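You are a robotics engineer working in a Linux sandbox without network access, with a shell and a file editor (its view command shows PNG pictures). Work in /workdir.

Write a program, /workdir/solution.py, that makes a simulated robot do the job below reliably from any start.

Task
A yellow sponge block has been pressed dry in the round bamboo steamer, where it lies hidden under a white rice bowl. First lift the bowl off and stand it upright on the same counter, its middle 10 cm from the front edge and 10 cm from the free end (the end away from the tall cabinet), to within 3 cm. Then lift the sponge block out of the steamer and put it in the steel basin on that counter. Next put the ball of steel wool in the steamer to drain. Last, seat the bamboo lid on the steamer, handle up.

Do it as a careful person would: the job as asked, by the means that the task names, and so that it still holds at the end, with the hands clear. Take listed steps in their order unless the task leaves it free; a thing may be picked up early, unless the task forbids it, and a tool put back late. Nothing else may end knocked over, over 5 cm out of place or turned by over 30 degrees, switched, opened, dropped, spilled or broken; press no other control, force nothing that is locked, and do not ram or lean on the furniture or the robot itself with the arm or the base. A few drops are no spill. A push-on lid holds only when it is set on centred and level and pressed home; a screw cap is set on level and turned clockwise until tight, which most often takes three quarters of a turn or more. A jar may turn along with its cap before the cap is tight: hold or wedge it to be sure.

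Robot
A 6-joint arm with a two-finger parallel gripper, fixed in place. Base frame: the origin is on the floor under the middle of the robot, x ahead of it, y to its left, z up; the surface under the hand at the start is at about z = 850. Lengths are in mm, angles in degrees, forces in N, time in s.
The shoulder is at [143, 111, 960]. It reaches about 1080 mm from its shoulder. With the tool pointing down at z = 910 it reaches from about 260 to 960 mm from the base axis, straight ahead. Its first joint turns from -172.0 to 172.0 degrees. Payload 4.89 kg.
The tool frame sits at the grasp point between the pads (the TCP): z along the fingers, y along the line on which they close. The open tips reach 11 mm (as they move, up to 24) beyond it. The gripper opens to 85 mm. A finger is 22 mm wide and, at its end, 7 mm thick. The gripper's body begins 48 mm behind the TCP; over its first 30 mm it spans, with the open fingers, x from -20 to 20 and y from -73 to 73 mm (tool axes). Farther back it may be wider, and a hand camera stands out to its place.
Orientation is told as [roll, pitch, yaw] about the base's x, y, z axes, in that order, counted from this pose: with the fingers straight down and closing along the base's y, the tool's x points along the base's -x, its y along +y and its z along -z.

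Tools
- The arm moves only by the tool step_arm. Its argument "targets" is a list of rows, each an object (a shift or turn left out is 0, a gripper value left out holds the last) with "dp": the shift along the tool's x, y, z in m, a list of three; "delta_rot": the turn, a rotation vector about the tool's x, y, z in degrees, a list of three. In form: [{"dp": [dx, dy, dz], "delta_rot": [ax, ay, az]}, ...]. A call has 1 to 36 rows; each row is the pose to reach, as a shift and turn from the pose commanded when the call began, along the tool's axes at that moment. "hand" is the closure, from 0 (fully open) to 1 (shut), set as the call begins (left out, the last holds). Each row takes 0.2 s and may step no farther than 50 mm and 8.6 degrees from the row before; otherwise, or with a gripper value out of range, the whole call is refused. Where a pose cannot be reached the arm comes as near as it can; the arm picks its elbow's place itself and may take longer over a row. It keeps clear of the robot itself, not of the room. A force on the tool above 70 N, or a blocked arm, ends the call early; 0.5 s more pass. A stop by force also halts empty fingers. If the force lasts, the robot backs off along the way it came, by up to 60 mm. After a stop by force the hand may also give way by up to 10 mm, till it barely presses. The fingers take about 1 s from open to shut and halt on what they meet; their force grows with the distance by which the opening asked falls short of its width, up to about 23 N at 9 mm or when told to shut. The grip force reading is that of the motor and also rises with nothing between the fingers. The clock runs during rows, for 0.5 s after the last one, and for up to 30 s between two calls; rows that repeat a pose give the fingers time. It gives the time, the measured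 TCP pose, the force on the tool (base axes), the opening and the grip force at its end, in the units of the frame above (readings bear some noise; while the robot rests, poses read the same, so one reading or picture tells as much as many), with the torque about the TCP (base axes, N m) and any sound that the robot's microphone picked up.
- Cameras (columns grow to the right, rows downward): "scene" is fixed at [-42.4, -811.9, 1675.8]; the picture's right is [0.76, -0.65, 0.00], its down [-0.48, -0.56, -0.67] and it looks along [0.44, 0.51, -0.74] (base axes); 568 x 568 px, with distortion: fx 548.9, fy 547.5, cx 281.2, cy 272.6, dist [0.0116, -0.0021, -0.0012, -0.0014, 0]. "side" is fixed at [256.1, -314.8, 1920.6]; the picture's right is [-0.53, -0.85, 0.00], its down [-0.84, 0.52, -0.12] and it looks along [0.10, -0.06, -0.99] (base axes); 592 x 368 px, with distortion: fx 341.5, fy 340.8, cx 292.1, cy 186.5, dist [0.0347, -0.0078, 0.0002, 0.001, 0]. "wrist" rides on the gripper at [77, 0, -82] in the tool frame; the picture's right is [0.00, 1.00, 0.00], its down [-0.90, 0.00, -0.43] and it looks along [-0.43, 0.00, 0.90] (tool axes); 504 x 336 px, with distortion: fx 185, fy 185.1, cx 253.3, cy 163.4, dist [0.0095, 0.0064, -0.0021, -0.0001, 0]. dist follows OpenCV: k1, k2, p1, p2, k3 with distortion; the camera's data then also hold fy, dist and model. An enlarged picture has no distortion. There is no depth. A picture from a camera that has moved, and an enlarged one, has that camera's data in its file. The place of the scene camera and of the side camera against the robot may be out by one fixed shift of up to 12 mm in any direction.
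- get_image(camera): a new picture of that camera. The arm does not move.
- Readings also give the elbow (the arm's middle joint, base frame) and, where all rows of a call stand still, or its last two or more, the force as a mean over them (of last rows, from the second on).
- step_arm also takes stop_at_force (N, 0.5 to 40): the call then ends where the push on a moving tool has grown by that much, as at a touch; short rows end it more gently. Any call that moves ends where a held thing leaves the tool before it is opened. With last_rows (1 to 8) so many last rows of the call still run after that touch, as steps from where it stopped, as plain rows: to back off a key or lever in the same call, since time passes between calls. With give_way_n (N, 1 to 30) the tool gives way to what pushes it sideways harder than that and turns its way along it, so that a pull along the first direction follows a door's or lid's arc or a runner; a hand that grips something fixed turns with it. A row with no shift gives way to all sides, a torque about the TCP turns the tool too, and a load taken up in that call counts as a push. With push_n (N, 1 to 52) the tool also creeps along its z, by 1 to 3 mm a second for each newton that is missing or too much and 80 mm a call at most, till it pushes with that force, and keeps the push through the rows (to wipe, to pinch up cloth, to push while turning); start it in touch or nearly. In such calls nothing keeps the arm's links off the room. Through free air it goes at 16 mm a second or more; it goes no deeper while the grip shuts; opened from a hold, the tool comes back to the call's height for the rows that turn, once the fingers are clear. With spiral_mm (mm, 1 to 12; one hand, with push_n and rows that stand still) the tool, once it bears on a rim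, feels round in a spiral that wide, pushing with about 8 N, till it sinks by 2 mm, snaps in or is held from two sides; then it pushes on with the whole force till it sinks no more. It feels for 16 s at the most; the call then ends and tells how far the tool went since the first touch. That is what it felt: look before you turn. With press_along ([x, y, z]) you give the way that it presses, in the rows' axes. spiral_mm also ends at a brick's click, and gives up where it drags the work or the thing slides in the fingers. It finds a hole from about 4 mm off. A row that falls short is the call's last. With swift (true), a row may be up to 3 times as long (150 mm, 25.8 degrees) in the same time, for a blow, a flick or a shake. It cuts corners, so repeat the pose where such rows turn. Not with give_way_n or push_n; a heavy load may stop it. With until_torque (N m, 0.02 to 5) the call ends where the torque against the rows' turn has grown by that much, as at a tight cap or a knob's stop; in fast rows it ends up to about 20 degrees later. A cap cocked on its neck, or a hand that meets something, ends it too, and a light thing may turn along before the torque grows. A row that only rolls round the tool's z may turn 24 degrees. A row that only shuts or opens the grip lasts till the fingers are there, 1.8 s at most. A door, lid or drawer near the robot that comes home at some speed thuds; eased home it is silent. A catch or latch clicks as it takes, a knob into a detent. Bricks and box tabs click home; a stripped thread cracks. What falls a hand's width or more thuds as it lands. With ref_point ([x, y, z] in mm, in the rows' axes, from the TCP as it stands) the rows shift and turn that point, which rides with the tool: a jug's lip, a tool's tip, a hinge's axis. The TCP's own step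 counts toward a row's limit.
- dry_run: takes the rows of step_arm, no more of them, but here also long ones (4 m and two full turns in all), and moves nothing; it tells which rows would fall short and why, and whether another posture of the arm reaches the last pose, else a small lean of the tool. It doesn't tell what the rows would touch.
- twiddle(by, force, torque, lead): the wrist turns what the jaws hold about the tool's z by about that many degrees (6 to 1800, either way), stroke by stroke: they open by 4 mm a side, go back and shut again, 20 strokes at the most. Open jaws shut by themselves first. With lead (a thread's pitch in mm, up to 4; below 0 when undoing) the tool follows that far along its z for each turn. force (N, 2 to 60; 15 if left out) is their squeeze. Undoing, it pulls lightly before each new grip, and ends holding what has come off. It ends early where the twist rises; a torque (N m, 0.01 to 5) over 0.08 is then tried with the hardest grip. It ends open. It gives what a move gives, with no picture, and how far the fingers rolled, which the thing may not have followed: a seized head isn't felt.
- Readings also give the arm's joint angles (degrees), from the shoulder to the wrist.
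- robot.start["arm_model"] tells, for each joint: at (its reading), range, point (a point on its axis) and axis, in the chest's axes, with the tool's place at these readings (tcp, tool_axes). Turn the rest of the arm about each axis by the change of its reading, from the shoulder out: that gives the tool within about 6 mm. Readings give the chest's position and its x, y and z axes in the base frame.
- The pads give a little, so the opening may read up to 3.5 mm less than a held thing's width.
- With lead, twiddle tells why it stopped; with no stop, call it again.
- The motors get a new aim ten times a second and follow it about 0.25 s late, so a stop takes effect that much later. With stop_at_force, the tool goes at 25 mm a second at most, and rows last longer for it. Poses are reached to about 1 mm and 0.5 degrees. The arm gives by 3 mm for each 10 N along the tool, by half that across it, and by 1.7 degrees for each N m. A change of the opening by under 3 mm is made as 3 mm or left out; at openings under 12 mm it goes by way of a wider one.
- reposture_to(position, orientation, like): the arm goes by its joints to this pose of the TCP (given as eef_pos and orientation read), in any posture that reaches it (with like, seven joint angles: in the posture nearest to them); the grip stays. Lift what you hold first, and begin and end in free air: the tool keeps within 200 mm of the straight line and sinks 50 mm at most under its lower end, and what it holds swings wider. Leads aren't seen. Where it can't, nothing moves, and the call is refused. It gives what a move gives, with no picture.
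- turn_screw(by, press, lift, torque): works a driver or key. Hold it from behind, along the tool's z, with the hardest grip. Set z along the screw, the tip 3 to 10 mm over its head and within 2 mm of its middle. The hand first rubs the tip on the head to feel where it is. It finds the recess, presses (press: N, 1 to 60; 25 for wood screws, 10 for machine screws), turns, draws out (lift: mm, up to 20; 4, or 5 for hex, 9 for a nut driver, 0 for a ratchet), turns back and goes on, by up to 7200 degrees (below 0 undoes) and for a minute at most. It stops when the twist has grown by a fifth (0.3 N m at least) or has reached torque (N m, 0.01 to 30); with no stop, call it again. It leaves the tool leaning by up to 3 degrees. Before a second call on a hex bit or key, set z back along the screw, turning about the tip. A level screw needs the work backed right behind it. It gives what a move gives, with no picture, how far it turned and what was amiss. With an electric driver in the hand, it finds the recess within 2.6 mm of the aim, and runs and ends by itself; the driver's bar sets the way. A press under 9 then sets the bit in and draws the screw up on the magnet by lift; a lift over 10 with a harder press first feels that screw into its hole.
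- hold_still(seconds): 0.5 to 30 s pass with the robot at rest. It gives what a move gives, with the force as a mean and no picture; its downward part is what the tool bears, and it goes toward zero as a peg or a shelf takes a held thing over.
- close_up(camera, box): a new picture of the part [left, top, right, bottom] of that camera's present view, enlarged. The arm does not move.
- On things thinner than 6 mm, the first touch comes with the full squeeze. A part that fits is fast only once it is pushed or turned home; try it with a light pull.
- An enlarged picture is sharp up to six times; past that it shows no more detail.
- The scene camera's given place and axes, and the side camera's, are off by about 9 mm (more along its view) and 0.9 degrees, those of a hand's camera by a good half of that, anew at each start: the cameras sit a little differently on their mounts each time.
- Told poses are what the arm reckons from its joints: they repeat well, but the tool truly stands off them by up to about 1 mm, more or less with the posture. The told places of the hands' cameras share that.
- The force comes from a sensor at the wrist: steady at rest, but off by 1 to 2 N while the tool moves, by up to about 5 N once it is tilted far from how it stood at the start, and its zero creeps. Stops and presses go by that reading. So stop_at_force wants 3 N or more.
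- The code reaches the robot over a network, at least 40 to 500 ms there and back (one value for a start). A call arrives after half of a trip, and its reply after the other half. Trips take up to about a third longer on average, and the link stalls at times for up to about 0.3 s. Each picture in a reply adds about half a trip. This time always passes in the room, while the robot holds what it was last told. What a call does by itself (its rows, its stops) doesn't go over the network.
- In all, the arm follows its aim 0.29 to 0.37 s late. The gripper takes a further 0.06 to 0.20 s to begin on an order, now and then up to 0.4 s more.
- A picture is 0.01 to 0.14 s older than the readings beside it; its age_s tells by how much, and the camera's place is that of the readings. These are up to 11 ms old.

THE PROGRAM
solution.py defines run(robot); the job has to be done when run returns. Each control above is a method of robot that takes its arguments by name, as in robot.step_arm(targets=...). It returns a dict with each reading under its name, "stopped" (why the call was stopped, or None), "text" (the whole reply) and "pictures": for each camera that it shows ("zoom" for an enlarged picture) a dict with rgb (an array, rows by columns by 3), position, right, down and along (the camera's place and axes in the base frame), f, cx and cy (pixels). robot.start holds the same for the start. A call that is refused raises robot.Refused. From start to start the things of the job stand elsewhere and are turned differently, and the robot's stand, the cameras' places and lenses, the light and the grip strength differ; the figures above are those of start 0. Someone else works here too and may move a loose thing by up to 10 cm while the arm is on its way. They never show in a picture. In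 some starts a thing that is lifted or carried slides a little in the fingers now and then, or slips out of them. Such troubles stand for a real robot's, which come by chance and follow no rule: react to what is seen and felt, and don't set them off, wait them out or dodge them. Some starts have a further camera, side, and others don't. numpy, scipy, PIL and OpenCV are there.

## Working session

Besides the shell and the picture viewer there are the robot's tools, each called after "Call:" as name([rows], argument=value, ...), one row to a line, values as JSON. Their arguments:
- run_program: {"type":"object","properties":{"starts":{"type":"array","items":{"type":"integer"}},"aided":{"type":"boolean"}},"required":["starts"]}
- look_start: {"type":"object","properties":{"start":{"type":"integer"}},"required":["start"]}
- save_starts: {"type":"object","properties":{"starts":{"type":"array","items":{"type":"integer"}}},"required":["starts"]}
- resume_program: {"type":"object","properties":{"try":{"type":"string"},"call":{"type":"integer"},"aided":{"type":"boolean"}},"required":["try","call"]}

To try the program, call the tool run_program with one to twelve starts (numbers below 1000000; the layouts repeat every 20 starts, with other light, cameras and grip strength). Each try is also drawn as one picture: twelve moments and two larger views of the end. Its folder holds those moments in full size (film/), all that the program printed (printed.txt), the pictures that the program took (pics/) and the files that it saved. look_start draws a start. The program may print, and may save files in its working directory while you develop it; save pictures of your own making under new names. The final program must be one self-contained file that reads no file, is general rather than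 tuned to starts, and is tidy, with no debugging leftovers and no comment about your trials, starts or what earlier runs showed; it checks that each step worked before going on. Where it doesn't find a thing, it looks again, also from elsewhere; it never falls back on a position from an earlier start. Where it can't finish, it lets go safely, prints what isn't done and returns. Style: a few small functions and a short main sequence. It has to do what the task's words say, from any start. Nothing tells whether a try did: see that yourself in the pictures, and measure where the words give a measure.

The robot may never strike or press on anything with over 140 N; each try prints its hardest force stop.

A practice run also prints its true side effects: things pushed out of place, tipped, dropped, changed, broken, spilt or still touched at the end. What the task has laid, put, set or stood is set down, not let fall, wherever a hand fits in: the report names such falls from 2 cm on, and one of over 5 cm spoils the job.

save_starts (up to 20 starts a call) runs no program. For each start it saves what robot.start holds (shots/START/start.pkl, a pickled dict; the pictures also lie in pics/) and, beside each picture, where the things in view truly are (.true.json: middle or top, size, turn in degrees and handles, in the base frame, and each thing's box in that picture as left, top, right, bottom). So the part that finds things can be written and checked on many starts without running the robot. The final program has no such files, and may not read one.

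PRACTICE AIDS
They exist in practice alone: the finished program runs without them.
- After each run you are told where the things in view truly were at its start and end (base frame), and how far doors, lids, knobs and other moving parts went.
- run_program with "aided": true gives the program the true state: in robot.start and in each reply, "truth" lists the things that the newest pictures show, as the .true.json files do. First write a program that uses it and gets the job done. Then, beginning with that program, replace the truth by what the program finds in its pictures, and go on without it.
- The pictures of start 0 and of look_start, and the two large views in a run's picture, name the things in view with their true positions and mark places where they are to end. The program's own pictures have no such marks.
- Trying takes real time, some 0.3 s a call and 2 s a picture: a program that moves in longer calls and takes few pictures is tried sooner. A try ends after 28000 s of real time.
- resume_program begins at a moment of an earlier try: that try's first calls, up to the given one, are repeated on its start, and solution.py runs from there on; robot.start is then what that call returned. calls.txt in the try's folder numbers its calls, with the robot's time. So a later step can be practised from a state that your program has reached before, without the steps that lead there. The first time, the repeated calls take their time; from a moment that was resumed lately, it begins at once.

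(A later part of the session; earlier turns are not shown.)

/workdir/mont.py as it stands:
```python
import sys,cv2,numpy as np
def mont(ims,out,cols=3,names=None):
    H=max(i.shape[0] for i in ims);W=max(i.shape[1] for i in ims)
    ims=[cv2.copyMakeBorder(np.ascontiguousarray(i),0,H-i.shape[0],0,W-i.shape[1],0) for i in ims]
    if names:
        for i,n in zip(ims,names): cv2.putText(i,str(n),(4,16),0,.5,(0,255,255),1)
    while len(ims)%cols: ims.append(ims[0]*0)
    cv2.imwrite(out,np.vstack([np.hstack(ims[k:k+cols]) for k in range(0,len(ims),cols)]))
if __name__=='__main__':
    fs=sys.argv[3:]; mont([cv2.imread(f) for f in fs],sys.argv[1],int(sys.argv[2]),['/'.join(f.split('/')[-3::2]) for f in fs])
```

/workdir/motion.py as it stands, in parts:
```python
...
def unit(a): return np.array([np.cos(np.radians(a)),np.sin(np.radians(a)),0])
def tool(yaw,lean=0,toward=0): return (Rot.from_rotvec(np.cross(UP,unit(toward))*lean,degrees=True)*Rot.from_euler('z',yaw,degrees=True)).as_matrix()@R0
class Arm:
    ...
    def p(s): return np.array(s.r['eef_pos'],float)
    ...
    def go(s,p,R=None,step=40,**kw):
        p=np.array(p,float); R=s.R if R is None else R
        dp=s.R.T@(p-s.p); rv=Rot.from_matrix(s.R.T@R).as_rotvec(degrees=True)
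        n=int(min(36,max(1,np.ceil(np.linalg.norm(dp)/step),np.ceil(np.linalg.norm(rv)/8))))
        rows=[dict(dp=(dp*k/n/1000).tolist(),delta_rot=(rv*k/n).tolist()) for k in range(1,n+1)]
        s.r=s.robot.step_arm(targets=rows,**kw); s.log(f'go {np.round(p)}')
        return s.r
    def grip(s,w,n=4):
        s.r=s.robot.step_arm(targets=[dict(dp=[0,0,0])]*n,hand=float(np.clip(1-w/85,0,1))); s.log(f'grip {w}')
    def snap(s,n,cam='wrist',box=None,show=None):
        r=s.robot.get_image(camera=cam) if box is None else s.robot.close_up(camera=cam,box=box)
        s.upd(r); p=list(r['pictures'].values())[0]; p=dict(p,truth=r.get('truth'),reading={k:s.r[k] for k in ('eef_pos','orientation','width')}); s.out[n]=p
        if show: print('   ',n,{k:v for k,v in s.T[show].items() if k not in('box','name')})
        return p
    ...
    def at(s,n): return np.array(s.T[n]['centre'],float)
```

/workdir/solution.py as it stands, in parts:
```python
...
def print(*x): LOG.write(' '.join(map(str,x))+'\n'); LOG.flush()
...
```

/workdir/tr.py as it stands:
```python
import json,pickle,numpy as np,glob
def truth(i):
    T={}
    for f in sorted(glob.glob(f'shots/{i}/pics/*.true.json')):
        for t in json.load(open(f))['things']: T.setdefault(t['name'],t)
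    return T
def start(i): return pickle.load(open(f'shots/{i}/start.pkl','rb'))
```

Call:
run_program(starts=[1,2,3,4,5,6,7,8,9,10], aided=true)

```text
start 1: the program ran to its end; ended at 130 s after 88 calls; force stops 0; side effects: kettle was pushed out of place; steamer was pushed out of place; steamer lid was dropped, not set down; picture: runs/006_start1/film.png
truly, at the start (base frame, mm): white rice bowl middle [342.0, -379.0, 924.0], turned 135.0 degrees; top of the drawer unit top [405.0, -542.0, 850.0], turned 135.0 degrees; sponge middle [342.0, -379.0, 882.0]; steel basin middle [321.0, -626.0, 877.0], turned 135.0 degrees; steel scourer middle [427.0, -728.0, 865.0]; bamboo steamer middle [342.0, -379.0, 886.0], turned 135.0 degrees; steamer lid middle [593.0, -577.0, 876.0], turned -53.0 degrees; kettle lid middle [711.0, -223.0, 1065.0], turned to -0.0 degrees (shut 0.0, open 82.0); kettle middle [691.0, -243.0, 964.0], turned -135.0 degrees; kettle switch middle [605.0, -192.0, 888.0], turned to 0.0 degrees (shut 0.0, open 14.0); kettle base plug middle [840.0, -529.0, 1100.0], turned -135.0 degrees
truly, at the end (base frame, mm): white rice bowl middle [183.0, -481.0, 877.0], turned 135.0 degrees; top of the drawer unit top [405.0, -542.0, 850.0], turned 135.0 degrees; sponge middle [333.0, -331.0, 898.0]; steel basin middle [333.0, -621.0, 877.0], turned 145.0 degrees; steel scourer middle [400.0, -745.0, 865.0]; bamboo steamer middle [706.0, 505.0, 36.0], turned 126.0 degrees; steamer lid middle [707.0, 508.0, 93.0], turned -53.0 degrees; disinfection cabinet door middle [1051.0, 351.0, 1105.0], turned to 0.0 degrees (shut 0.0, open 115.0)
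truly, parts that move: kettle lid turns from 0 (shut) to 82 (open) degrees: -0 at the start, -0 to -0 on the way, -0 at the end; kettle switch turns from 0 (shut) to 14 (open) degrees: 0 at the start, 0 to 0 on the way, 0 at the end; top drawer unit drawer slides from 0 (shut) to 495 (open) mm: 0 at the start, 0 to 0 on the way, -0 at the end; second drawer unit drawer slides from 0 (shut) to 495 (open) mm: 0 at the start, 0 to 0 on the way, -0 at the end; third drawer unit drawer slides from 0 (shut) to 495 (open) mm: 0 at the start, 0 to 0 on the way, 0 at the end; disinfection cabinet door turns from 0 (shut) to 115 (open) degrees: 0 at the start, 0 to 0 on the way, 0 at the end

start 2: the program ran to its end; ended at 154 s after 88 calls; force stops 1, the hardest at 72 N; side effects: basin tipped; steamer tipped; basin on the floor; steamer on the floor; steamer lid on the floor; steamer was pushed out of place; picture: runs/006_start2/film.png
truly, at the start (base frame, mm): white rice bowl middle [381.0, -340.0, 924.0], turned 135.0 degrees; top of the drawer unit top [405.0, -542.0, 850.0], turned 135.0 degrees; sponge middle [381.0, -340.0, 882.0]; steel basin middle [330.0, -614.0, 877.0], turned 41.0 degrees; steel scourer middle [424.0, -739.0, 865.0]; bamboo steamer middle [381.0, -340.0, 886.0], turned 135.0 degrees; steamer lid middle [607.0, -566.0, 876.0], turned 135.0 degrees
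truly, at the end (base frame, mm): white rice bowl middle [136.0, -458.0, 877.0], turned -170.0 degrees; top of the drawer unit top [405.0, -542.0, 850.0], turned 135.0 degrees; sponge middle [226.0, -402.0, 866.0]; steel basin middle [16.0, -749.0, 27.0], turned -168.0 degrees; steel scourer middle [397.0, -774.0, 865.0]; bamboo steamer middle [-89.0, -214.0, 97.0], turned 14.0 degrees; steamer lid middle [-366.0, -205.0, 26.0], turned 160.0 degrees
truly, parts that move: kettle lid turns from 0 (shut) to 82 (open) degrees: -0 at the start, -0 to -0 on the way, -0 at the end; kettle switch turns from 0 (shut) to 14 (open) degrees: 0 at the start, 0 to 0 on the way, 0 at the end; top drawer unit drawer slides from 0 (shut) to 495 (open) mm: 0 at the start, 0 to 0 on the way, -0 at the end; second drawer unit drawer slides from 0 (shut) to 495 (open) mm: 0 at the start, 0 to 0 on the way, -0 at the end; third drawer unit drawer slides from 0 (shut) to 495 (open) mm: 0 at the start, 0 to 0 on the way, 0 at the end

start 3: the program ran to its end; ended at 101 s after 66 calls; force stops 0; side effects: steamer was pushed out of place; picture: runs/006_start3/film.png
truly, at the start (base frame, mm): white rice bowl middle [381.0, -381.0, 924.0], turned 135.0 degrees; top of the drawer unit top [405.0, -542.0, 850.0], turned 135.0 degrees; sponge middle [381.0, -381.0, 882.0]; steel basin middle [332.0, -631.0, 877.0], turned -42.0 degrees; steel scourer middle [469.0, -738.0, 865.0]; bamboo steamer middle [381.0, -381.0, 886.0], turned 135.0 degrees; steamer lid middle [560.0, -542.0, 876.0], turned 36.0 degrees; kettle lid middle [711.0, -223.0, 1065.0], turned to -0.0 degrees (shut 0.0, open 82.0); kettle switch middle [605.0, -192.0, 888.0], turned to 0.0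 degrees (shut 0.0, open 14.0); kettle middle [691.0, -243.0, 964.0], turned -135.0 degrees; kettle base middle [713.0, -221.0, 861.0], turned -135.0 degrees
truly, at the end (base frame, mm): white rice bowl middle [183.0, -482.0, 877.0], turned 136.0 degrees; top of the drawer unit top [405.0, -542.0, 850.0], turned 135.0 degrees; sponge middle [332.0, -631.0, 872.0]; steel basin middle [332.0, -631.0, 877.0], turned -42.0 degrees; steel scourer middle [386.0, -335.0, 896.0]; bamboo steamer middle [357.0, -274.0, 886.0], turned 137.0 degrees; steamer lid middle [560.0, -542.0, 876.0], turned 36.0 degrees; kettle switch middle [605.0, -192.0, 888.0], turned to 0.0 degrees (shut 0.0, open 14.0); kettle lid middle [711.0, -223.0, 1065.0], turned to -0.0 degrees (shut 0.0, open 82.0); kettle middle [691.0, -243.0, 964.0], turned -135.0 degrees; top drawer unit drawer middle [354.0, -489.0, 741.0], slid to 0.0 (shut 0.0, open 495.0); kettle base middle [713.0, -221.0, 861.0], turned -135.0 degrees
truly, parts that move: kettle lid turns from 0 (shut) to 82 (open) degrees: -0 at the start, -0 to -0 on the way, -0 at the end; kettle switch turns from 0 (shut) to 14 (open) degrees: 0 at the start, 0 to 0 on the way, 0 at the end; top drawer unit drawer slides from 0 (shut) to 495 (open) mm: 0 at the start, 0 to 0 on the way, 0 at the end; second drawer unit drawer slides from 0 (shut) to 495 (open) mm: 0 at the start, 0 to 0 on the way, 0 at the end; third drawer unit drawer slides from 0 (shut) to 495 (open) mm: 0 at the start, 0 to 0 on the way, 0 at the end

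start 4: the program ran to its end; ended at 130 s after 88 calls; force stops 0; side effects: basin was pushed out of place; steamer was pushed out of place; picture: runs/006_start4/film.png
truly, at the start (base frame, mm): white rice bowl middle [370.0, -351.0, 924.0], turned 135.0 degrees; top of the drawer unit top [441.0, -507.0, 850.0], turned 135.0 degrees; sponge middle [370.0, -351.0, 882.0]; steel basin middle [406.0, -622.0, 877.0], turned -137.0 degrees; steel scourer middle [554.0, -745.0, 865.0]; bamboo steamer middle [370.0, -351.0, 886.0], turned 135.0 degrees; steamer lid middle [617.0, -521.0, 876.0], turned -130.0 degrees
truly, at the end (base frame, mm): white rice bowl middle [217.0, -446.0, 877.0], turned 132.0 degrees; top of the drawer unit top [441.0, -507.0, 850.0], turned 135.0 degrees; sponge middle [412.0, -746.0, 870.0]; steel basin middle [412.0, -747.0, 877.0], turned -141.0 degrees; steel scourer middle [342.0, -510.0, 881.0]; bamboo steamer middle [360.0, -520.0, 886.0], turned 128.0 degrees; steamer lid middle [360.0, -520.0, 939.0], turned -130.0 degrees; top drawer unit drawer middle [390.0, -453.0, 741.0], slid to 0.0 (shut 0.0, open 495.0)
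truly, parts that move: kettle lid turns from 0 (shut) to 82 (open) degrees: -0 at the start, -0 to -0 on the way, -0 at the end; top drawer unit drawer slides from 0 (shut) to 495 (open) mm: 0 at the start, 0 to 0 on the way, 0 at the end; kettle switch turns from 0 (shut) to 14 (open) degrees: 0 at the start, 0 to 0 on the way, 0 at the end; second drawer unit drawer slides from 0 (shut) to 495 (open) mm: 0 at the start, 0 to 0 on the way, 0 at the end; third drawer unit drawer slides from 0 (shut) to 495 (open) mm: 0 at the start, 0 to 0 on the way, 0 at the end

start 5: the program ran to its end; ended at 84 s after 66 calls; force stops 0; side effects: basin was pushed out of place; steamer was pushed out of place; picture: runs/006_start5/film.png
truly, at the start (base frame, mm): white rice bowl middle [390.0, -319.0, 924.0], turned 135.0 degrees; top of the drawer unit top [405.0, -472.0, 850.0], turned 135.0 degrees; sponge middle [390.0, -319.0, 882.0]; steel basin middle [365.0, -597.0, 877.0], turned 57.0 degrees; steel scourer middle [520.0, -704.0, 865.0]; bamboo steamer middle [390.0, -319.0, 886.0], turned 135.0 degrees; steamer lid middle [596.0, -499.0, 876.0], turned 138.0 degrees; top drawer unit drawer middle [354.0, -418.0, 741.0], slid to 0.0 (shut 0.0, open 495.0)
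truly, at the end (base frame, mm): white rice bowl middle [155.0, -395.0, 877.0], turned 177.0 degrees; top of the drawer unit top [405.0, -472.0, 850.0], turned 135.0 degrees; sponge middle [345.0, -687.0, 875.0]; steel basin middle [348.0, -682.0, 877.0], turned 52.0 degrees; steel scourer middle [322.0, -430.0, 881.0]; bamboo steamer middle [313.0, -371.0, 886.0], turned 124.0 degrees; steamer lid middle [596.0, -499.0, 876.0], turned 138.0 degrees; top drawer unit drawer middle [354.0, -418.0, 741.0], slid to 0.0 (shut 0.0, open 495.0); kettle switch middle [605.0, -121.0, 888.0], turned to 0.0 degrees (shut 0.0, open 14.0); second drawer unit drawer middle [354.0, -418.0, 606.0], slid to 0.0 (shut 0.0, open 495.0)
truly, parts that move: top drawer unit drawer slides from 0 (shut) to 495 (open) mm: 0 at the start, 0 to 0 on the way, 0 at the end; kettle lid turns from 0 (shut) to 82 (open) degrees: -0 at the start, -0 to -0 on the way, -0 at the end; kettle switch turns from 0 (shut) to 14 (open) degrees: 0 at the start, 0 to 0 on the way, 0 at the end; second drawer unit drawer slides from 0 (shut) to 495 (open) mm: 0 at the start, 0 to 0 on the way, 0 at the end; third drawer unit drawer slides from 0 (shut) to 495 (open) mm: 0 at the start, 0 to 0 on the way, 0 at the end

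start 6: the program ran to its end; ended at 103 s after 80 calls; force stops 0; side effects: steamer was pushed out of place; basin was pushed out of place; sponge was dropped, not set down; basin was dropped, not set down; sponge was let fall 31 cm into its place; picture: runs/006_start6/film.png
truly, at the start (base frame, mm): white rice bowl middle [426.0, -355.0, 924.0], turned 135.0 degrees; top of the drawer unit top [441.0, -507.0, 850.0], turned 135.0 degrees; sponge middle [426.0, -355.0, 882.0]; steel basin middle [387.0, -662.0, 877.0], turned 48.0 degrees; steel scourer middle [566.0, -714.0, 865.0]; bamboo steamer middle [426.0, -355.0, 886.0], turned 135.0 degrees; steamer lid middle [652.0, -581.0, 876.0], turned 135.0 degrees
truly, at the end (base frame, mm): white rice bowl middle [219.0, -446.0, 877.0], turned 135.0 degrees; top of the drawer unit top [441.0, -507.0, 850.0], turned 135.0 degrees; sponge middle [299.0, -679.0, 21.0]; steel basin middle [300.0, -678.0, 27.0], turned 115.0 degrees; steel scourer middle [353.0, -504.0, 881.0]; bamboo steamer middle [365.0, -512.0, 886.0], turned 131.0 degrees; steamer lid middle [654.0, -581.0, 876.0], turned 135.0 degrees; kettle base plug middle [875.0, -494.0, 1100.0], turned -135.0 degrees; kettle base cord middle [853.0, -422.0, 906.0]; kettle lid middle [746.0, -188.0, 1065.0], turned to -0.0 degrees (shut 0.0, open 82.0); kettle middle [726.0, -208.0, 964.0], turned -135.0 degrees; top drawer unit drawer middle [390.0, -453.0, 741.0], slid to 0.0 (shut 0.0, open 495.0)
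truly, parts that move: kettle lid turns from 0 (shut) to 82 (open) degrees: -0 at the start, -0 to -0 on the way, -0 at the end; kettle switch turns from 0 (shut) to 14 (open) degrees: 0 at the start, 0 to 0 on the way, 0 at the end; top drawer unit drawer slides from 0 (shut) to 495 (open) mm: 0 at the start, 0 to 0 on the way, 0 at the end; second drawer unit drawer slides from 0 (shut) to 495 (open) mm: 0 at the start, 0 to 0 on the way, 0 at the end; third drawer unit drawer slides from 0 (shut) to 495 (open) mm: 0 at the start, 0 to 0 on the way, 0 at the end

start 7: the program ran to its end; ended at 128 s after 80 calls; force stops 0; side effects: steamer was pushed out of place; basin was pushed out of place; picture: runs/006_start7/film.png
truly, at the start (base frame, mm): white rice bowl middle [424.0, -368.0, 924.0], turned 135.0 degrees; top of the drawer unit top [441.0, -578.0, 850.0], turned 135.0 degrees; sponge middle [424.0, -368.0, 882.0]; steel basin middle [407.0, -687.0, 877.0], turned 42.0 degrees; steel scourer middle [482.0, -851.0, 865.0]; bamboo steamer middle [424.0, -368.0, 886.0], turned 135.0 degrees; steamer lid middle [650.0, -595.0, 876.0], turned 135.0 degrees
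truly, at the end (base frame, mm): white rice bowl middle [219.0, -517.0, 877.0], turned 135.0 degrees; top of the drawer unit top [441.0, -578.0, 850.0], turned 135.0 degrees; sponge middle [394.0, -768.0, 871.0]; steel basin middle [395.0, -768.0, 877.0], turned 37.0 degrees; steel scourer middle [402.0, -533.0, 882.0]; bamboo steamer middle [401.0, -487.0, 886.0], turned 147.0 degrees; steamer lid middle [572.0, -611.0, 876.0], turned 135.0 degrees; kettle base plug middle [875.0, -564.0, 1100.0], turned -135.0 degrees; kettle base cord middle [853.0, -493.0, 906.0]; kettle lid middle [746.0, -259.0, 1065.0], turned to -0.0 degrees (shut 0.0, open 82.0); kettle middle [726.0, -278.0, 964.0], turned -135.0 degrees; top drawer unit drawer middle [390.0, -524.0, 741.0], slid to 0.0 (shut 0.0, open 495.0); kettle switch middle [641.0, -227.0, 888.0], turned to 0.0 degrees (shut 0.0, open 14.0)
truly, parts that move: kettle lid turns from 0 (shut) to 82 (open) degrees: -0 at the start, -0 to -0 on the way, -0 at the end; kettle switch turns from 0 (shut) to 14 (open) degrees: 0 at the start, 0 to 0 on the way, 0 at the end; top drawer unit drawer slides from 0 (shut) to 495 (open) mm: 0 at the start, 0 to 0 on the way, 0 at the end; second drawer unit drawer slides from 0 (shut) to 495 (open) mm: 0 at the start, 0 to 0 on the way, 0 at the end

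start 8: the program ran to its end; ended at 103 s after 64 calls; force stops 0; side effects: none; picture: runs/006_start8/film.png
truly, at the start (base frame, mm): white rice bowl middle [411.0, -310.0, 924.0], turned 135.0 degrees; top of the drawer unit top [441.0, -507.0, 850.0], turned 135.0 degrees; sponge middle [411.0, -310.0, 882.0]; steel basin middle [401.0, -629.0, 877.0], turned -72.0 degrees; steel scourer middle [598.0, -733.0, 865.0]; bamboo steamer middle [411.0, -310.0, 886.0], turned 135.0 degrees; steamer lid middle [606.0, -476.0, 876.0], turned 132.0 degrees; kettle lid middle [746.0, -188.0, 1065.0], turned to -0.0 degrees (shut 0.0, open 82.0); kettle switch middle [641.0, -156.0, 888.0], turned to 0.0 degrees (shut 0.0, open 14.0); kettle middle [726.0, -208.0, 964.0], turned -135.0 degrees; kettle base middle [748.0, -185.0, 861.0], turned -135.0 degrees
truly, at the end (base frame, mm): white rice bowl middle [219.0, -446.0, 877.0], turned 135.0 degrees; top of the drawer unit top [441.0, -507.0, 850.0], turned 135.0 degrees; sponge middle [401.0, -629.0, 871.0]; steel basin middle [401.0, -629.0, 877.0], turned -72.0 degrees; steel scourer middle [536.0, -684.0, 866.0]; bamboo steamer middle [411.0, -310.0, 886.0], turned 135.0 degrees; steamer lid middle [606.0, -476.0, 876.0], turned 132.0 degrees; kettle base plug middle [875.0, -494.0, 1100.0], turned -135.0 degrees; kettle base cord middle [853.0, -422.0, 906.0]
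truly, parts that move: kettle lid turns from 0 (shut) to 82 (open) degrees: -0 at the start, -0 to -0 on the way, -0 at the end; kettle switch turns from 0 (shut) to 14 (open) degrees: 0 at the start, 0 to 0 on the way, 0 at the end; top drawer unit drawer slides from 0 (shut) to 495 (open) mm: 0 at the start, 0 to 0 on the way, 0 at the end; second drawer unit drawer slides from 0 (shut) to 495 (open) mm: 0 at the start, 0 to 0 on the way, 0 at the end; third drawer unit drawer slides from 0 (shut) to 495 (open) mm: 0 at the start, 0 to 0 on the way, 0 at the end

start 9: the program ran to its end; ended at 119 s after 88 calls; force stops 0; side effects: basin tipped; basin on the floor; sponge on the floor; steamer was pushed out of place; basin was pushed out of place; basin was dropped, not set down; picture: runs/006_start9/film.png
truly, at the start (base frame, mm): white rice bowl middle [300.0, -351.0, 924.0], turned 135.0 degrees; top of the drawer unit top [370.0, -507.0, 850.0], turned 135.0 degrees; sponge middle [300.0, -351.0, 882.0]; steel basin middle [279.0, -598.0, 877.0], turned 135.0 degrees; steel scourer middle [437.0, -704.0, 865.0]; bamboo steamer middle [300.0, -351.0, 886.0], turned 135.0 degrees; steamer lid middle [573.0, -554.0, 876.0], turned 123.0 degrees; kettle lid middle [675.0, -188.0, 1065.0], turned to -0.0 degrees (shut 0.0, open 82.0); kettle middle [655.0, -208.0, 964.0], turned -135.0 degrees; kettle switch middle [570.0, -156.0, 888.0], turned to 0.0 degrees (shut 0.0, open 14.0); kettle base middle [677.0, -185.0, 861.0], turned -135.0 degrees; kettle base plug middle [805.0, -494.0, 1100.0], turned -135.0 degrees; kettle base cord middle [783.0, -422.0, 906.0]
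truly, at the end (base frame, mm): white rice bowl middle [143.0, -443.0, 877.0], turned 139.0 degrees; top of the drawer unit top [370.0, -507.0, 850.0], turned 135.0 degrees; sponge middle [-711.0, -390.0, 16.0]; steel basin middle [41.0, -659.0, 27.0], turned -134.0 degrees; steel scourer middle [279.0, -499.0, 881.0]; bamboo steamer middle [289.0, -507.0, 886.0], turned 126.0 degrees; steamer lid middle [289.0, -507.0, 939.0], turned 123.0 degrees; top drawer unit drawer middle [319.0, -453.0, 741.0], slid to 0.0 (shut 0.0, open 495.0)
truly, parts that move: kettle lid turns from 0 (shut) to 82 (open) degrees: -0 at the start, -0 to -0 on the way, -0 at the end; kettle switch turns from 0 (shut) to 14 (open) degrees: 0 at the start, 0 to 0 on the way, 0 at the end; top drawer unit drawer slides from 0 (shut) to 495 (open) mm: 0 at the start, 0 to 0 on the way, 0 at the end; second drawer unit drawer slides from 0 (shut) to 495 (open) mm: 0 at the start, 0 to 0 on the way, 0 at the end; third drawer unit drawer slides from 0 (shut) to 495 (open) mm: 0 at the start, 0 to 0 on the way, 0 at the end

start 10: the program ran to its end; ended at 136 s after 88 calls; force stops 0; side effects: basin was pushed out of place; steamer was pushed out of place; steamer is still touched; picture: runs/006_start10/film.png
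truly, at the start (base frame, mm): white rice bowl middle [420.0, -231.0, 924.0], turned 135.0 degrees; top of the drawer unit top [441.0, -436.0, 850.0], turned 135.0 degrees; sponge middle [420.0, -231.0, 882.0]; steel basin middle [324.0, -519.0, 877.0], turned -36.0 degrees; steel scourer middle [543.0, -640.0, 865.0]; bamboo steamer middle [420.0, -231.0, 886.0], turned 135.0 degrees; steamer lid middle [680.0, -477.0, 876.0], turned -133.0 degrees; kettle lid middle [746.0, -117.0, 1065.0], turned to -0.0 degrees (shut 0.0, open 82.0); kettle middle [726.0, -137.0, 964.0], turned -135.0 degrees; kettle switch middle [641.0, -86.0, 888.0], turned to 0.0 degrees (shut 0.0, open 14.0); kettle base middle [748.0, -115.0, 861.0], turned -135.0 degrees
truly, at the end (base frame, mm): white rice bowl middle [137.0, -334.0, 877.0], turned -128.0 degrees; top of the drawer unit top [441.0, -436.0, 850.0], turned 135.0 degrees; sponge middle [301.0, -595.0, 871.0]; steel basin middle [302.0, -594.0, 877.0], turned -33.0 degrees; steel scourer middle [336.0, -288.0, 865.0]; bamboo steamer middle [201.0, -169.0, 866.0], turned 128.0 degrees; steamer lid middle [189.0, -167.0, 925.0], turned -140.0 degrees
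truly, parts that move: kettle lid turns from 0 (shut) to 82 (open) degrees: -0 at the start, -0 to -0 on the way, -0 at the end; kettle switch turns from 0 (shut) to 14 (open) degrees: 0 at the start, 0 to 0 on the way, 0 at the end; top drawer unit drawer slides from 0 (shut) to 495 (open) mm: 0 at the start, 0 to 0 on the way, 0 at the end; second drawer unit drawer slides from 0 (shut) to 495 (open) mm: 0 at the start, 0 to 0 on the way, 0 at the end; third drawer unit drawer slides from 0 (shut) to 495 (open) mm: 0 at the start, 0 to 0 on the way, 0 at the end
```

```bash
cd /workdir; grep -n -A14 "wool2" runs/006_start3/log.txt | cut -c1-190 | head -24; echo; grep -A12 " wheld " runs/006_start4/log.txt | cut -c1-190; echo;  grep -A12 " wool2 " runs/006_start8/log.txt | cut -c1-190 | tail -14;  echo; grep -A5 " lid2 " runs/006_start7/log.txt | cut -c1-190
```

```text
47:    wool2 {'centre': [469.0, -738.0, 865.0], 'corners': [[450.0, -760.0, 864.0], [493.0, -754.0, 867.0], [485.0, -713.0, 869.0], [443.0, -721.0, 864.0]], 'top_z': 881.0}
48-go [ 456. -725.  947.] -> [456.4, -725.1, 945.6] [-0.3, -14.9, -44.9]  F [-0.6, 0.3, 0.1] [-0.03, -0.1, 0.0] w 85.2 0.1 j -72.6 -26.9 []
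49:    wool2 {'centre': [469.0, -738.0, 865.0], 'corners': [[450.0, -760.0, 864.0], [493.0, -754.0, 867.0], [485.0, -713.0, 869.0], [443.0, -721.0, 864.0]], 'top_z': 881.0}
50-go [ 469. -738.  879.] -> [469.5, -738.3, 879.3] [0.2, -15.5, -45.0]  F [-0.6, 0.2, 0.0] [-0.05, -0.1, -0.02] w 85.2 0.0 j -72.2 -26.4 []
51-grip 0 -> [468.8, -738.4, 882.2] [0.2, -15.5, -45.0]  F [-0.2, 0.7, 5.6] [-0.12, -0.12, -0.04] w 14.0 26.7 j -72.2 -26.4 []
52-go [ 463. -733.  971.] -> [463.9, -733.4, 968.4] [0.2, -15.4, -45.0]  F [-0.8, 0.6, 0.0] [-0.08, -0.15, -0.02] w 6.4 5.3 j -72.5 -26.6 []
53-    wheld {'centre': [464.0, -731.0, 932.0], 'corners': [[436.0, -730.0, 931.0], [478.0, -756.0, 929.0], [492.0, -731.0, 928.0], [449.0, -705.0, 930.0]], 'top_z': 946.0}
54-go [ 381. -386.  968.] -> [382.6, -385.5, 969.6] [-0.2, 0.0, -45.1]  F [0.0, -1.0, 0.9] [0.02, -0.02, 0.0] w 5.2 3.4 j -65.4 -20.3 []
55-    wheld2 {'centre': [357.0, -274.0, 886.0], 'size': [200.0, 200.0, 71.0], 'yaw': 137.0, 'tilt': 0, 'foot_top_z': [850.0, 921.0]}
56-go [ 357. -274.  970.] -> [358.1, -278.0, 969.2] [0.3, -0.2, -45.1] stopped in row 5: the held thing left th F [0.4, -0.2, -0.2] [0.03, 0.03, 0.02] w 0.0 22.5 j -62.4 -17.3 []
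57-clock: 98.5
58-eef_pos: [358.1, -278.0, 969.2]
59-orientation: [0.3, -0.2, -45.1]
60-contact_force: [0.4, -0.2, -0.2]
61-ft_torque: [0.03, 0.03, 0.02]
62-width: 0.0
63-finger_force: 22.5

    wheld {'centre': [547.0, -740.0, 935.0], 'corners': [[555.0, -767.0, 932.0], [574.0, -746.0, 930.0], [541.0, -711.0, 931.0], [521.0, -724.0, 932.0]], 'top_z': 951.0}
go [ 406. -564.  968.] -> [406.7, -563.6, 968.1] [0.3, 0.2, -45.1]  F [0.2, -0.2, -0.1] [0.06, 0.02, -0.01] w 3.6 12.5 j -70.1 -25.0 []
    wheld2 {'centre': [364.0, -512.0, 886.0], 'size': [200.0, 200.0, 71.0], 'yaw': 129.0, 'tilt': 0, 'foot_top_z': [850.0, 921.0]}
go [ 364. -512.  968.] -> [363.9, -511.7, 968.1] [0.3, 0.0, -45.1]  F [0.3, 0.3, -0.5] [-0.04, 0.05, 0.0] w 3.6 12.5 j -72.4 -27.3 []
go [ 364. -512.  920.] -> [364.5, -511.8, 920.6] [0.3, 0.1, -45.1]  F [1.7, 1.1, 2.2] [-0.01, 0.1, -0.01] w 3.2 12.0 j -72.4 -27.2 []
go [ 364. -512.  880.] -> [365.1, -512.3, 908.6] [0.3, 0.0, -45.2] stopped in row 7: the force on the tool  F [1.2, 1.7, 3.1] [-0.06, 0.03, -0.01] w 3.2 11.7 j -72.3 -27.2 []
grip 85 -> [363.5, -512.4, 907.9] [0.2, -0.1, -45.1]  F [0.5, 0.2, 0.9] [-0.1, 0.08, -0.01] w 85.3 0.4 j -72.4 -27.3 []
go [ 364. -512. 1030.] -> [364.5, -512.0, 1029.7] [0.2, -0.1, -45.2]  F [0.1, 0.6, -1.0] [-0.08, 0.02, 0.01] w 85.3 0.1 j -72.4 -27.2 []
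    st {'centre': [342.0, -510.0, 881.0], 'corners': [[313.0, -513.0, 880.0], [348.0, -538.0, 883.0], [372.0, -503.0, 885.0], [335.0, -480.0, 880.0]], 'top_z': 897.0}
go [ 617. -521. 1030.] -> [615.5, -521.7, 1030.3] [0.3, -0.1, -45.2]  F [0.6, 0.3, -0.4] [-0.02, 0.07, 0.01] w 85.3 0.0 j -53.4 -8.3 []
    lid {'centre': [617.0, -521.0, 876.0], 'size': [200.0, 200.0, 51.0], 'yaw': -130.0, 'tilt': 0, 'foot_top_z': [850.0, 901.0], 'handles': [[617.0, -521.0, 900.0]]}
go [ 617. -521.  950.] -> [616.8, -520.9, 949.2] [-0.3, -0.1, -129.9]  F [0.2, 0.4, 0.1] [-0.04, 0.03, 0.01] w 38.5 0.0 j -53.2 76.7 []
    lid2 {'centre': [617.0, -521.0, 876.0], 'size': [200.0, 200.0, 51.0], 'yaw': -130.0, 'tilt': 0, 'foot_top_z': [850.0, 901.0], 'handles': [[617.0, -521.0, 900.0]]}

go [ 585. -720.  947.] -> [585.4, -721.3, 946.5] [0.0, -15.4, -44.9]  F [-0.3, 0.2, -0.2] [-0.04, -0.04, 0.0] w 85.1 0.1 j -63.9 -18.4 []
    wool2 {'centre': [598.0, -733.0, 865.0], 'corners': [[572.0, -743.0, 869.0], [610.0, -759.0, 867.0], [627.0, -722.0, 863.0], [588.0, -704.0, 863.0]], 'top_z': 881.0}
go [ 598. -733.  879.] -> [597.8, -731.7, 878.7] [0.1, -14.8, -45.4]  F [-0.3, -0.5, 0.0] [0.06, -0.05, 0.02] w 85.1 0.0 j -63.4 -17.4 []
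grip 0 -> [597.5, -732.6, 881.0] [0.0, -14.8, -45.4]  F [-0.6, 0.3, 4.0] [0.0, -0.06, 0.0] w 16.3 20.1 j -63.4 -17.4 []
go [ 592. -727.  970.] -> [592.2, -726.5, 967.6] [0.0, -14.6, -45.4]  F [-0.5, -0.2, -0.4] [0.01, -0.05, 0.01] w 10.4 5.5 j -63.6 -17.6 []
    wheld {'centre': [581.0, -720.0, 888.0], 'corners': [[591.0, -748.0, 884.0], [608.0, -735.0, 888.0], [574.0, -692.0, 892.0], [558.0, -704.0, 887.0]], 'top_z': 918.0}
go [ 411. -310.  968.] -> [589.6, -721.1, 967.2] [0.0, -14.6, -45.4] stopped in row 1: the held thing left th F [0.1, -0.3, -0.8] [0.03, -0.01, -0.01] w 0.0 0.0 j -63.6 -17.6 []
clock: 99.7
eef_pos: [589.6, -721.1, 967.2]
orientation: [0.0, -14.6, -45.4]
contact_force: [0.1, -0.3, -0.8]
ft_torque: [0.03, -0.01, -0.01]
width: 0.0
finger_force: 0.0

    lid2 {'centre': [592.0, -613.0, 876.0], 'size': [200.0, 200.0, 51.0], 'yaw': 135.0, 'tilt': 0, 'foot_top_z': [850.0, 901.0], 'handles': [[592.0, -613.0, 900.0]]}
go [ 592. -613.  950.] -> [591.3, -613.1, 949.7] [0.1, -0.1, -44.7]  F [-1.0, -0.3, 0.5] [0.06, -0.12, 0.0] w 38.0 0.0 j -58.6 -13.9 []
    lid2 {'centre': [560.0, -623.0, 876.0], 'size': [200.0, 200.0, 51.0], 'yaw': 135.0, 'tilt': 0, 'foot_top_z': [850.0, 901.0], 'handles': [[560.0, -623.0, 900.0]]}
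go [ 592. -613.  916.] -> [592.4, -613.1, 918.3] [-0.3, -0.1, -44.7] stopped in row 4: the force on the tool  F [-0.8, 0.3, 1.3] [-0.03, -0.13, 0.01] w 38.0 0.1 j -58.4 -13.7 []
grip 0 -> [592.0, -613.2, 919.5] [-0.4, -0.1, -44.7]  F [-0.9, -1.2, 3.5] [0.04, 0.02, 0.0] w 0.0 30.6 j -58.4 -13.7 []
go [ 592. -613. 1010.] -> [591.6, -613.4, 1008.6] [-0.3, -0.2, -44.7]  F [-0.5, -0.4, 0.7] [0.09, -0.08, 0.0] w 0.0 31.0 j -58.5 -13.8 []
clock: 125.5
eef_pos: [591.6, -613.4, 1008.6]
```

```bash
cd /workdir; cat > g.py <<'E'
import pickle,sys,numpy as np,glob
for d in sys.argv[1:]:
    o=pickle.load(open(d+'/out.pkl','rb')); s=d[5:]+' '
    for k,n in [('bheld','white rice bowl'),('bheld2','white rice bowl'),('spheld','sponge'),('spheld2','sponge'),('wheld','steel scourer'),('wheld2','steel scourer'),('lheld','steamer lid'),('lheld2','steamer lid')]:
        if k in o:
            t=[t for t in o[k]['truth'] if t['name']==n]; r=o[k]['reading']
            if t: s+=f"{k} w{r['width']:.0f} {np.round(np.array(t[0]['centre'])-r['eef_pos']).astype(int).tolist()}{t[0].get('tilt','')} "
    print(s.replace(', ',','))
    last={}
    for k in o:
        for t in o[k]['truth'] or []:
            if 'centre' in t and t['name'] in('steamer lid','steel basin','bamboo steamer','steel scourer'):
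                c=np.array(t['centre'])
                if t['name'] in last and np.linalg.norm(c-last[t['name']])>4 and k in list(o)[:list(o).index('wheld')]: print('     moved',t['name'],k,c-last[t['name']])
                last[t['name']]=c
E
python3 g.py runs/006_start{1,2,3,4,5,6,7,8,9,10}; python3 - <<'E'
import pickle,cv2,numpy as np
from mont import mont
ims=[];ns=[]
for i in (3,4,8,10):
    o=pickle.load(open(f'runs/006_start{i}/out.pkl','rb'))
    for k in('wool2','wheld'):
        im=o[k]['rgb'][100:300,150:350,::-1]; ims.append(cv2.resize((255*(im/255)**.7).astype(np.uint8),None,fx=1.6,fy=1.6)); ns.append(f'{i}{k}')
mont(ims,'pics/a.png',4,ns)
E
```

```text
006_start1 bheld w5 [41,41,-24]0 bheld2 w5 [41,40,-23]0 spheld w20 [0,0,-24] spheld2 w7 [-2,-5,-33] wheld w17 [-22,-23,-103] wheld2 w17 [57,-366,-103] lheld w8 [0,0,-40]0 lheld2 w8 [0,-1,-40]1 
     moved steel basin basin [12.  5.  0.]
006_start2 bheld w5 [41,41,-24]0 bheld2 w5 [42,41,-24]0 spheld w16 [1,0,-26] spheld2 w7 [-2,-1,-32] wheld w12 [-20,-41,-111] wheld2 w12 [50,-234,-112] lheld w8 [0,0,-40]0 lheld2 w8 [-1,1,-40]0 
     moved steel basin spheld2 [-21. -91.   0.]
     moved bamboo steamer spheld2 [ -22. -190.    0.]
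     moved steel basin basin [ 12. -18.   0.]
     moved bamboo steamer basin [-13. -10.   0.]
006_start3 bheld w5 [42,41,-24]0 bheld2 w5 [41,41,-24]0 spheld w21 [0,-1,-25] spheld2 w8 [1,2,-33] wheld w6 [0,2,-36] wheld2 w5 [1,14,-34] 
     moved bamboo steamer spheld2 [ 0. -5.  0.]
006_start4 bheld w5 [41,40,-24]0 bheld2 w5 [41,40,-24]0 spheld w7 [-2,-2,-33] spheld2 w7 [-1,-1,-32] wheld w5 [-1,0,-34] wheld2 w4 [-16,2,-43] lheld w8 [0,-1,-41]0 lheld2 w8 [0,0,-41]0 
     moved steel basin spheld2 [   8. -102.    0.]
     moved bamboo steamer spheld2 [  39. -190.    0.]
     moved steel basin basin [ -2. -23.   0.]
     moved bamboo steamer basin [ -3. -23.   0.]
006_start5 bheld w5 [41,41,-24]0 bheld2 w5 [41,41,-24]1 spheld w20 [0,-1,-26] spheld2 w6 [-4,-1,-34] wheld w7 [0,1,-37] wheld2 w7 [-5,2,-36] 
     moved steel basin spheld2 [-17. -85.   0.]
     moved bamboo steamer spheld2 [  -7. -182.    0.]
006_start6 bheld w5 [40,41,-24]0 bheld2 w5 [41,41,-23]0 spheld w7 [3,3,-35] spheld2 w6 [6,9,-32] wheld w7 [4,1,-32] wheld2 w6 [-1,8,-32] 
     moved steel basin spheld2 [-19. -77.   0.]
     moved bamboo steamer spheld2 [ -11. -205.    0.]
     moved steel basin basin [ -68.   61. -850.]
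006_start7 bheld w5 [41,41,-24]0 bheld2 w5 [41,42,-24]0 spheld w17 [2,0,-33] spheld2 w6 [5,5,-32] wheld w6 [0,-2,-34] wheld2 w6 [-6,4,-32] 
     moved steel basin spheld2 [-12. -81.   0.]
     moved bamboo steamer spheld2 [   5. -218.    0.]
006_start8 bheld w5 [41,40,-23]0 bheld2 w5 [41,41,-24]0 spheld w23 [0,-1,-24] spheld2 w23 [0,0,-24] wheld w10 [-11,6,-80] 
006_start9 bheld w5 [41,41,-24]0 bheld2 w5 [41,41,-24]0 spheld w17 [0,0,-26] spheld2 w7 [3,5,-31] wheld w6 [-2,-3,-33] wheld2 w4 [-14,-2,-38] lheld w8 [1,0,-40]0 lheld2 w8 [0,0,-40]0 
     moved steel basin spheld2 [-19. -85.   0.]
     moved bamboo steamer spheld2 [   4. -155.    0.]
     moved steel basin basin [-219.   24. -849.]
     moved bamboo steamer basin [ -4. -19.   0.]
006_start10 bheld w5 [41,40,-24]0 bheld2 w5 [41,41,-24]0 spheld w17 [1,2,-32] spheld2 w6 [4,6,-31] wheld w6 [6,-1,-33] wheld2 w5 [8,9,-38] lheld w8 [0,0,-41]0 lheld2 w8 [0,-1,-40]0 
     moved steel basin spheld2 [-23. -76.   0.]
     moved bamboo steamer spheld2 [ -47. -196.    0.]
```

View /workdir/pics/a.png

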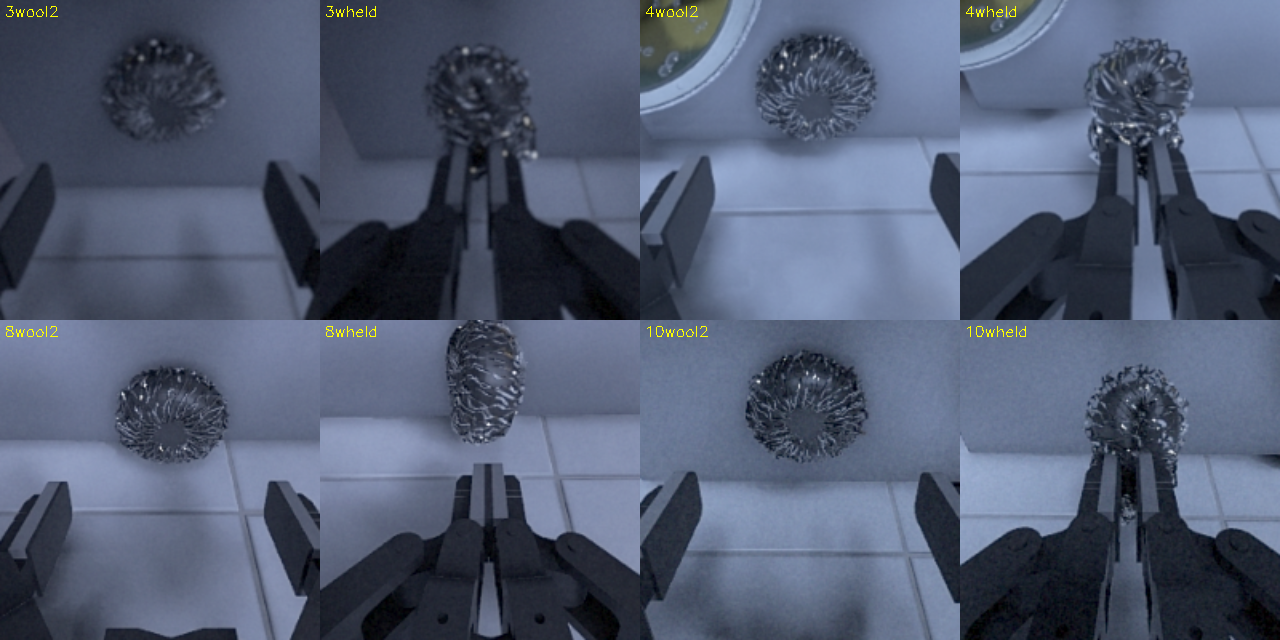

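```bash
cd /workdir; awk '{printf "%s:%s ",$1,substr($4,1,4)}' runs/006_start4/calls.txt | cut -c1-500; cat motion.py > solution.py; cat >> solution.py <<'E'
LOG=open('log.txt','w')
def print(*x): LOG.write(' '.join(map(str,x))+'\n'); LOG.flush()
def run(robot):
    a=Arm(robot)
    try: job(a)
    finally: pickle.dump(a.out,open('out.pkl','wb'))
def job(a):
    W='steel scourer';S='sponge'
    a.snap('s','scene')
    def rep(tag,n):
        a.snap(tag); print('##',tag,'w',a.r['width'],'ff',a.r['finger_force'],'F',a.r['contact_force'][2],np.round(a.at(n)-a.p),'top',round(a.T[n]['top_z']-a.p[2]),a.r['stopped'])
    for n,R,z,ws in ((S,tool(-45),892,(50,42,35,28)),(W,tool(-45,15,135),873,(50,42,35,28))):
        for w in ws:
            a.snap('x','scene'); s=a.at(n); s[2]=z
            a.go([*a.p[:2],1020],hand=0); a.go(s-130*R[:,2],R); a.snap('y'); s=a.at(n); s[2]=z
            a.go(s-50*R[:,2],R); a.go(s,R,stop_at_force=6); a.grip(w); rep(f'{n[:3]}{w}g',n)
            a.go(s+120*UP,step=20); rep(f'{n[:3]}{w}a',n)
            a.go(s+120*UP+150*unit(135),step=40); a.go(s+120*UP,step=40); a.r=a.robot.hold_still(seconds=5); rep(f'{n[:3]}{w}b',n)
            a.go(s+20*UP); a.go(s,stop_at_force=3,step=4); a.grip(85); a.go(a.p-60*R[:,2])
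E
```

```text
1:step 2:step 3:get_ 4:step 5:get_ 6:step 7:get_ 8:step 9:get_ 10:step 11:get_ 12:step 13:get_ 14:step 15:get_ 16:step 17:get_ 18:step 19:get_ 20:step 21:step 22:step 23:get_ 24:step 25:get_ 26:step 27:step 28:step 29:step 30:step 31:get_ 32:step 33:get_ 34:step 35:get_ 36:step 37:step 38:step 39:step 40:get_ 41:step 42:get_ 43:step 44:step 45:step 46:step 47:step 48:step 49:get_ 50:step 51:get_ 52:step 53:get_ 54:step 55:get_ 56:step 57:step 58:step 59:get_ 60:step 61:get_ 62:step 63:step 64:st
```

Call:
resume_program(try="006_start4", call=33, aided=true)

```text
start 4: the program ran to its end; ended at 274 s after 145 calls; force stops 0; side effects: none; picture: runs/007_start4/film.png
truly, at the start (base frame, mm): white rice bowl middle [370.0, -351.0, 924.0], turned 135.0 degrees; top of the drawer unit top [441.0, -507.0, 850.0], turned 135.0 degrees; sponge middle [370.0, -351.0, 882.0]; steel basin middle [406.0, -622.0, 877.0], turned -137.0 degrees; steel scourer middle [554.0, -745.0, 865.0]; bamboo steamer middle [370.0, -351.0, 886.0], turned 135.0 degrees; steamer lid middle [617.0, -521.0, 876.0], turned -130.0 degrees
truly, at the end (base frame, mm): white rice bowl middle [219.0, -446.0, 877.0], turned 135.0 degrees; top of the drawer unit top [441.0, -507.0, 850.0], turned 135.0 degrees; sponge middle [370.0, -354.0, 882.0]; steel basin middle [406.0, -622.0, 877.0], turned -137.0 degrees; steel scourer middle [553.0, -748.0, 865.0]; bamboo steamer middle [370.0, -351.0, 886.0], turned 135.0 degrees; steamer lid middle [617.0, -521.0, 876.0], turned -130.0 degrees; top drawer unit drawer middle [390.0, -453.0, 741.0], slid to 0.0 (shut 0.0, open 495.0); kettle base cord middle [853.0, -422.0, 906.0]
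truly, parts that move: kettle lid turns from 0 (shut) to 82 (open) degrees: -0 at the start, -0 to -0 on the way, -0 at the end; top drawer unit drawer slides from 0 (shut) to 495 (open) mm: 0 at the start, 0 to 0 on the way, 0 at the end; kettle switch turns from 0 (shut) to 14 (open) degrees: 0 at the start, 0 to 0 on the way, 0 at the end; second drawer unit drawer slides from 0 (shut) to 495 (open) mm: 0 at the start, 0 to 0 on the way, 0 at the end; third drawer unit drawer slides from 0 (shut) to 495 (open) mm: 0 at the start, 0 to 0 on the way, 0 at the end
```

```bash
cd /workdir; d=$(ls -d runs/*|tail -1); grep '##' $d/log.txt
```

```text
## spo50g w 50.4 ff 6.7 F 3.1 [ -0.   0. -12.] top 4 None
## spo50a w 50.4 ff 5.6 F -0.6 [ -1.  -0. -14.] top 3 None
## spo50b w 50.4 ff 5.7 F -0.1 [ -0.   1. -14.] top 3 None
## spo42g w 43.6 ff 8.0 F 4.2 [  0.  -0. -12.] top 4 None
## spo42a w 43.2 ff 7.3 F -0.8 [ -0.  -0. -17.] top 1 None
## spo42b w 43.2 ff 6.8 F -0.8 [  0.   0. -16.] top 1 None
## spo35g w 36.7 ff 10.9 F 5.2 [ -0.  -0. -13.] top 4 None
## spo35a w 36.4 ff 8.6 F -1.0 [  1.   0. -18.] top 0 None
## spo35b w 36.4 ff 9.5 F -0.2 [  0.  -0. -18.] top 1 None
## spo28g w 30.2 ff 15.2 F 8.4 [ -1.  -0. -13.] top 4 None
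## spo28a w 29.5 ff 12.8 F -1.2 [ -0.   0. -20.] top -1 None
## spo28b w 29.5 ff 12.6 F -0.6 [ -0.   0. -20.] top -1 None
## ste50g w 47.2 ff 2.3 F 0.6 [ 0. -1. -8.] top 8 None
## ste50a w 47.2 ff 2.0 F -0.9 [ -0.  -1. -10.] top 6 None
## ste50b w 47.2 ff 2.5 F -0.3 [  0.  -1. -10.] top 7 None
## ste42g w 42.8 ff 3.3 F 1.3 [ -1.  -1. -10.] top 7 None
## ste42a w 42.5 ff 3.8 F -0.3 [ -1.  -0. -10.] top 6 None
## ste42b w 42.5 ff 3.4 F -0.3 [  0.  -0. -10.] top 6 None
## ste35g w 34.9 ff 5.5 F 2.8 [-0. -1. -9.] top 8 None
## ste35a w 34.9 ff 4.8 F -0.4 [  0.   0. -11.] top 6 None
## ste35b w 34.9 ff 4.7 F -0.3 [  0.  -0. -11.] top 5 None
## ste28g w 27.4 ff 8.9 F 3.9 [  0.  -1. -10.] top 7 None
## ste28a w 27.4 ff 7.7 F -0.7 [  0.  -1. -12.] top 5 None
## ste28b w 29.2 ff 6.9 F -0.3 [ -0.  -1. -11.] top 5 None
```

```bash
cd /workdir; cat > vis0.py <<'E'
import numpy as np, cv2, pickle
from tr import *
def load(i,run='006'): return pickle.load(open(f'runs/{run}_start{i}/out.pkl','rb'))
def tt(p): return {t['name']:t for t in p['truth']}
def project(c,P):
    d=np.asarray(P,float)-c['position']; z=np.maximum(d@c['along'],1e-3); x=d@c['right']/z; y=d@c['down']/z
    k1,k2,p1,p2,_=c.get('dist',[0]*5); r=np.minimum(x*x+y*y,4); g=1+k1*r+k2*r*r
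    return np.stack([c['cx']+c['f']*(x*g+2*p1*x*y+p2*(r+2*x*x)),c['cy']+c.get('fy',c['f'])*(y*g+p1*(r+2*y*y)+2*p2*x*y)],-1)
def rect(c,o,z,hu,hv,res,yaw=135):
    a=np.radians(yaw); U=np.array([np.cos(a),np.sin(a),0]); V=np.array([-np.sin(a),np.cos(a),0])
    u,v=np.meshgrid(np.arange(-hu,hu,res),np.arange(-hv,hv,res))
    P=np.array([o[0],o[1],z])+u[...,None]*U+v[...,None]*V
    m=project(c,P).astype(np.float32); return cv2.remap(c['rgb'],m[...,0],m[...,1],cv2.INTER_LINEAR)
def br(im): return (255*(im[:,:,::-1]/255)**.6).astype(np.uint8)
E
python3 - <<'E'
from vis0 import *
from mont import mont
ims=[];ns=[]
for i in (1,5,6,9):
    o=load(i); c=truth(i)['top of the drawer unit']['top']
    for k in('v1','v2','v3','c3'):
        im=br(rect(o[k],c,850,520,400,2.5)); cv2.rectangle(im,(208-120,160-86),(208+120,160+86),(0,255,0),1); ims.append(im); ns.append(f'{i}{k}')
mont(ims,'pics/a.png',4,ns)
E
```

```text
(no output)
```

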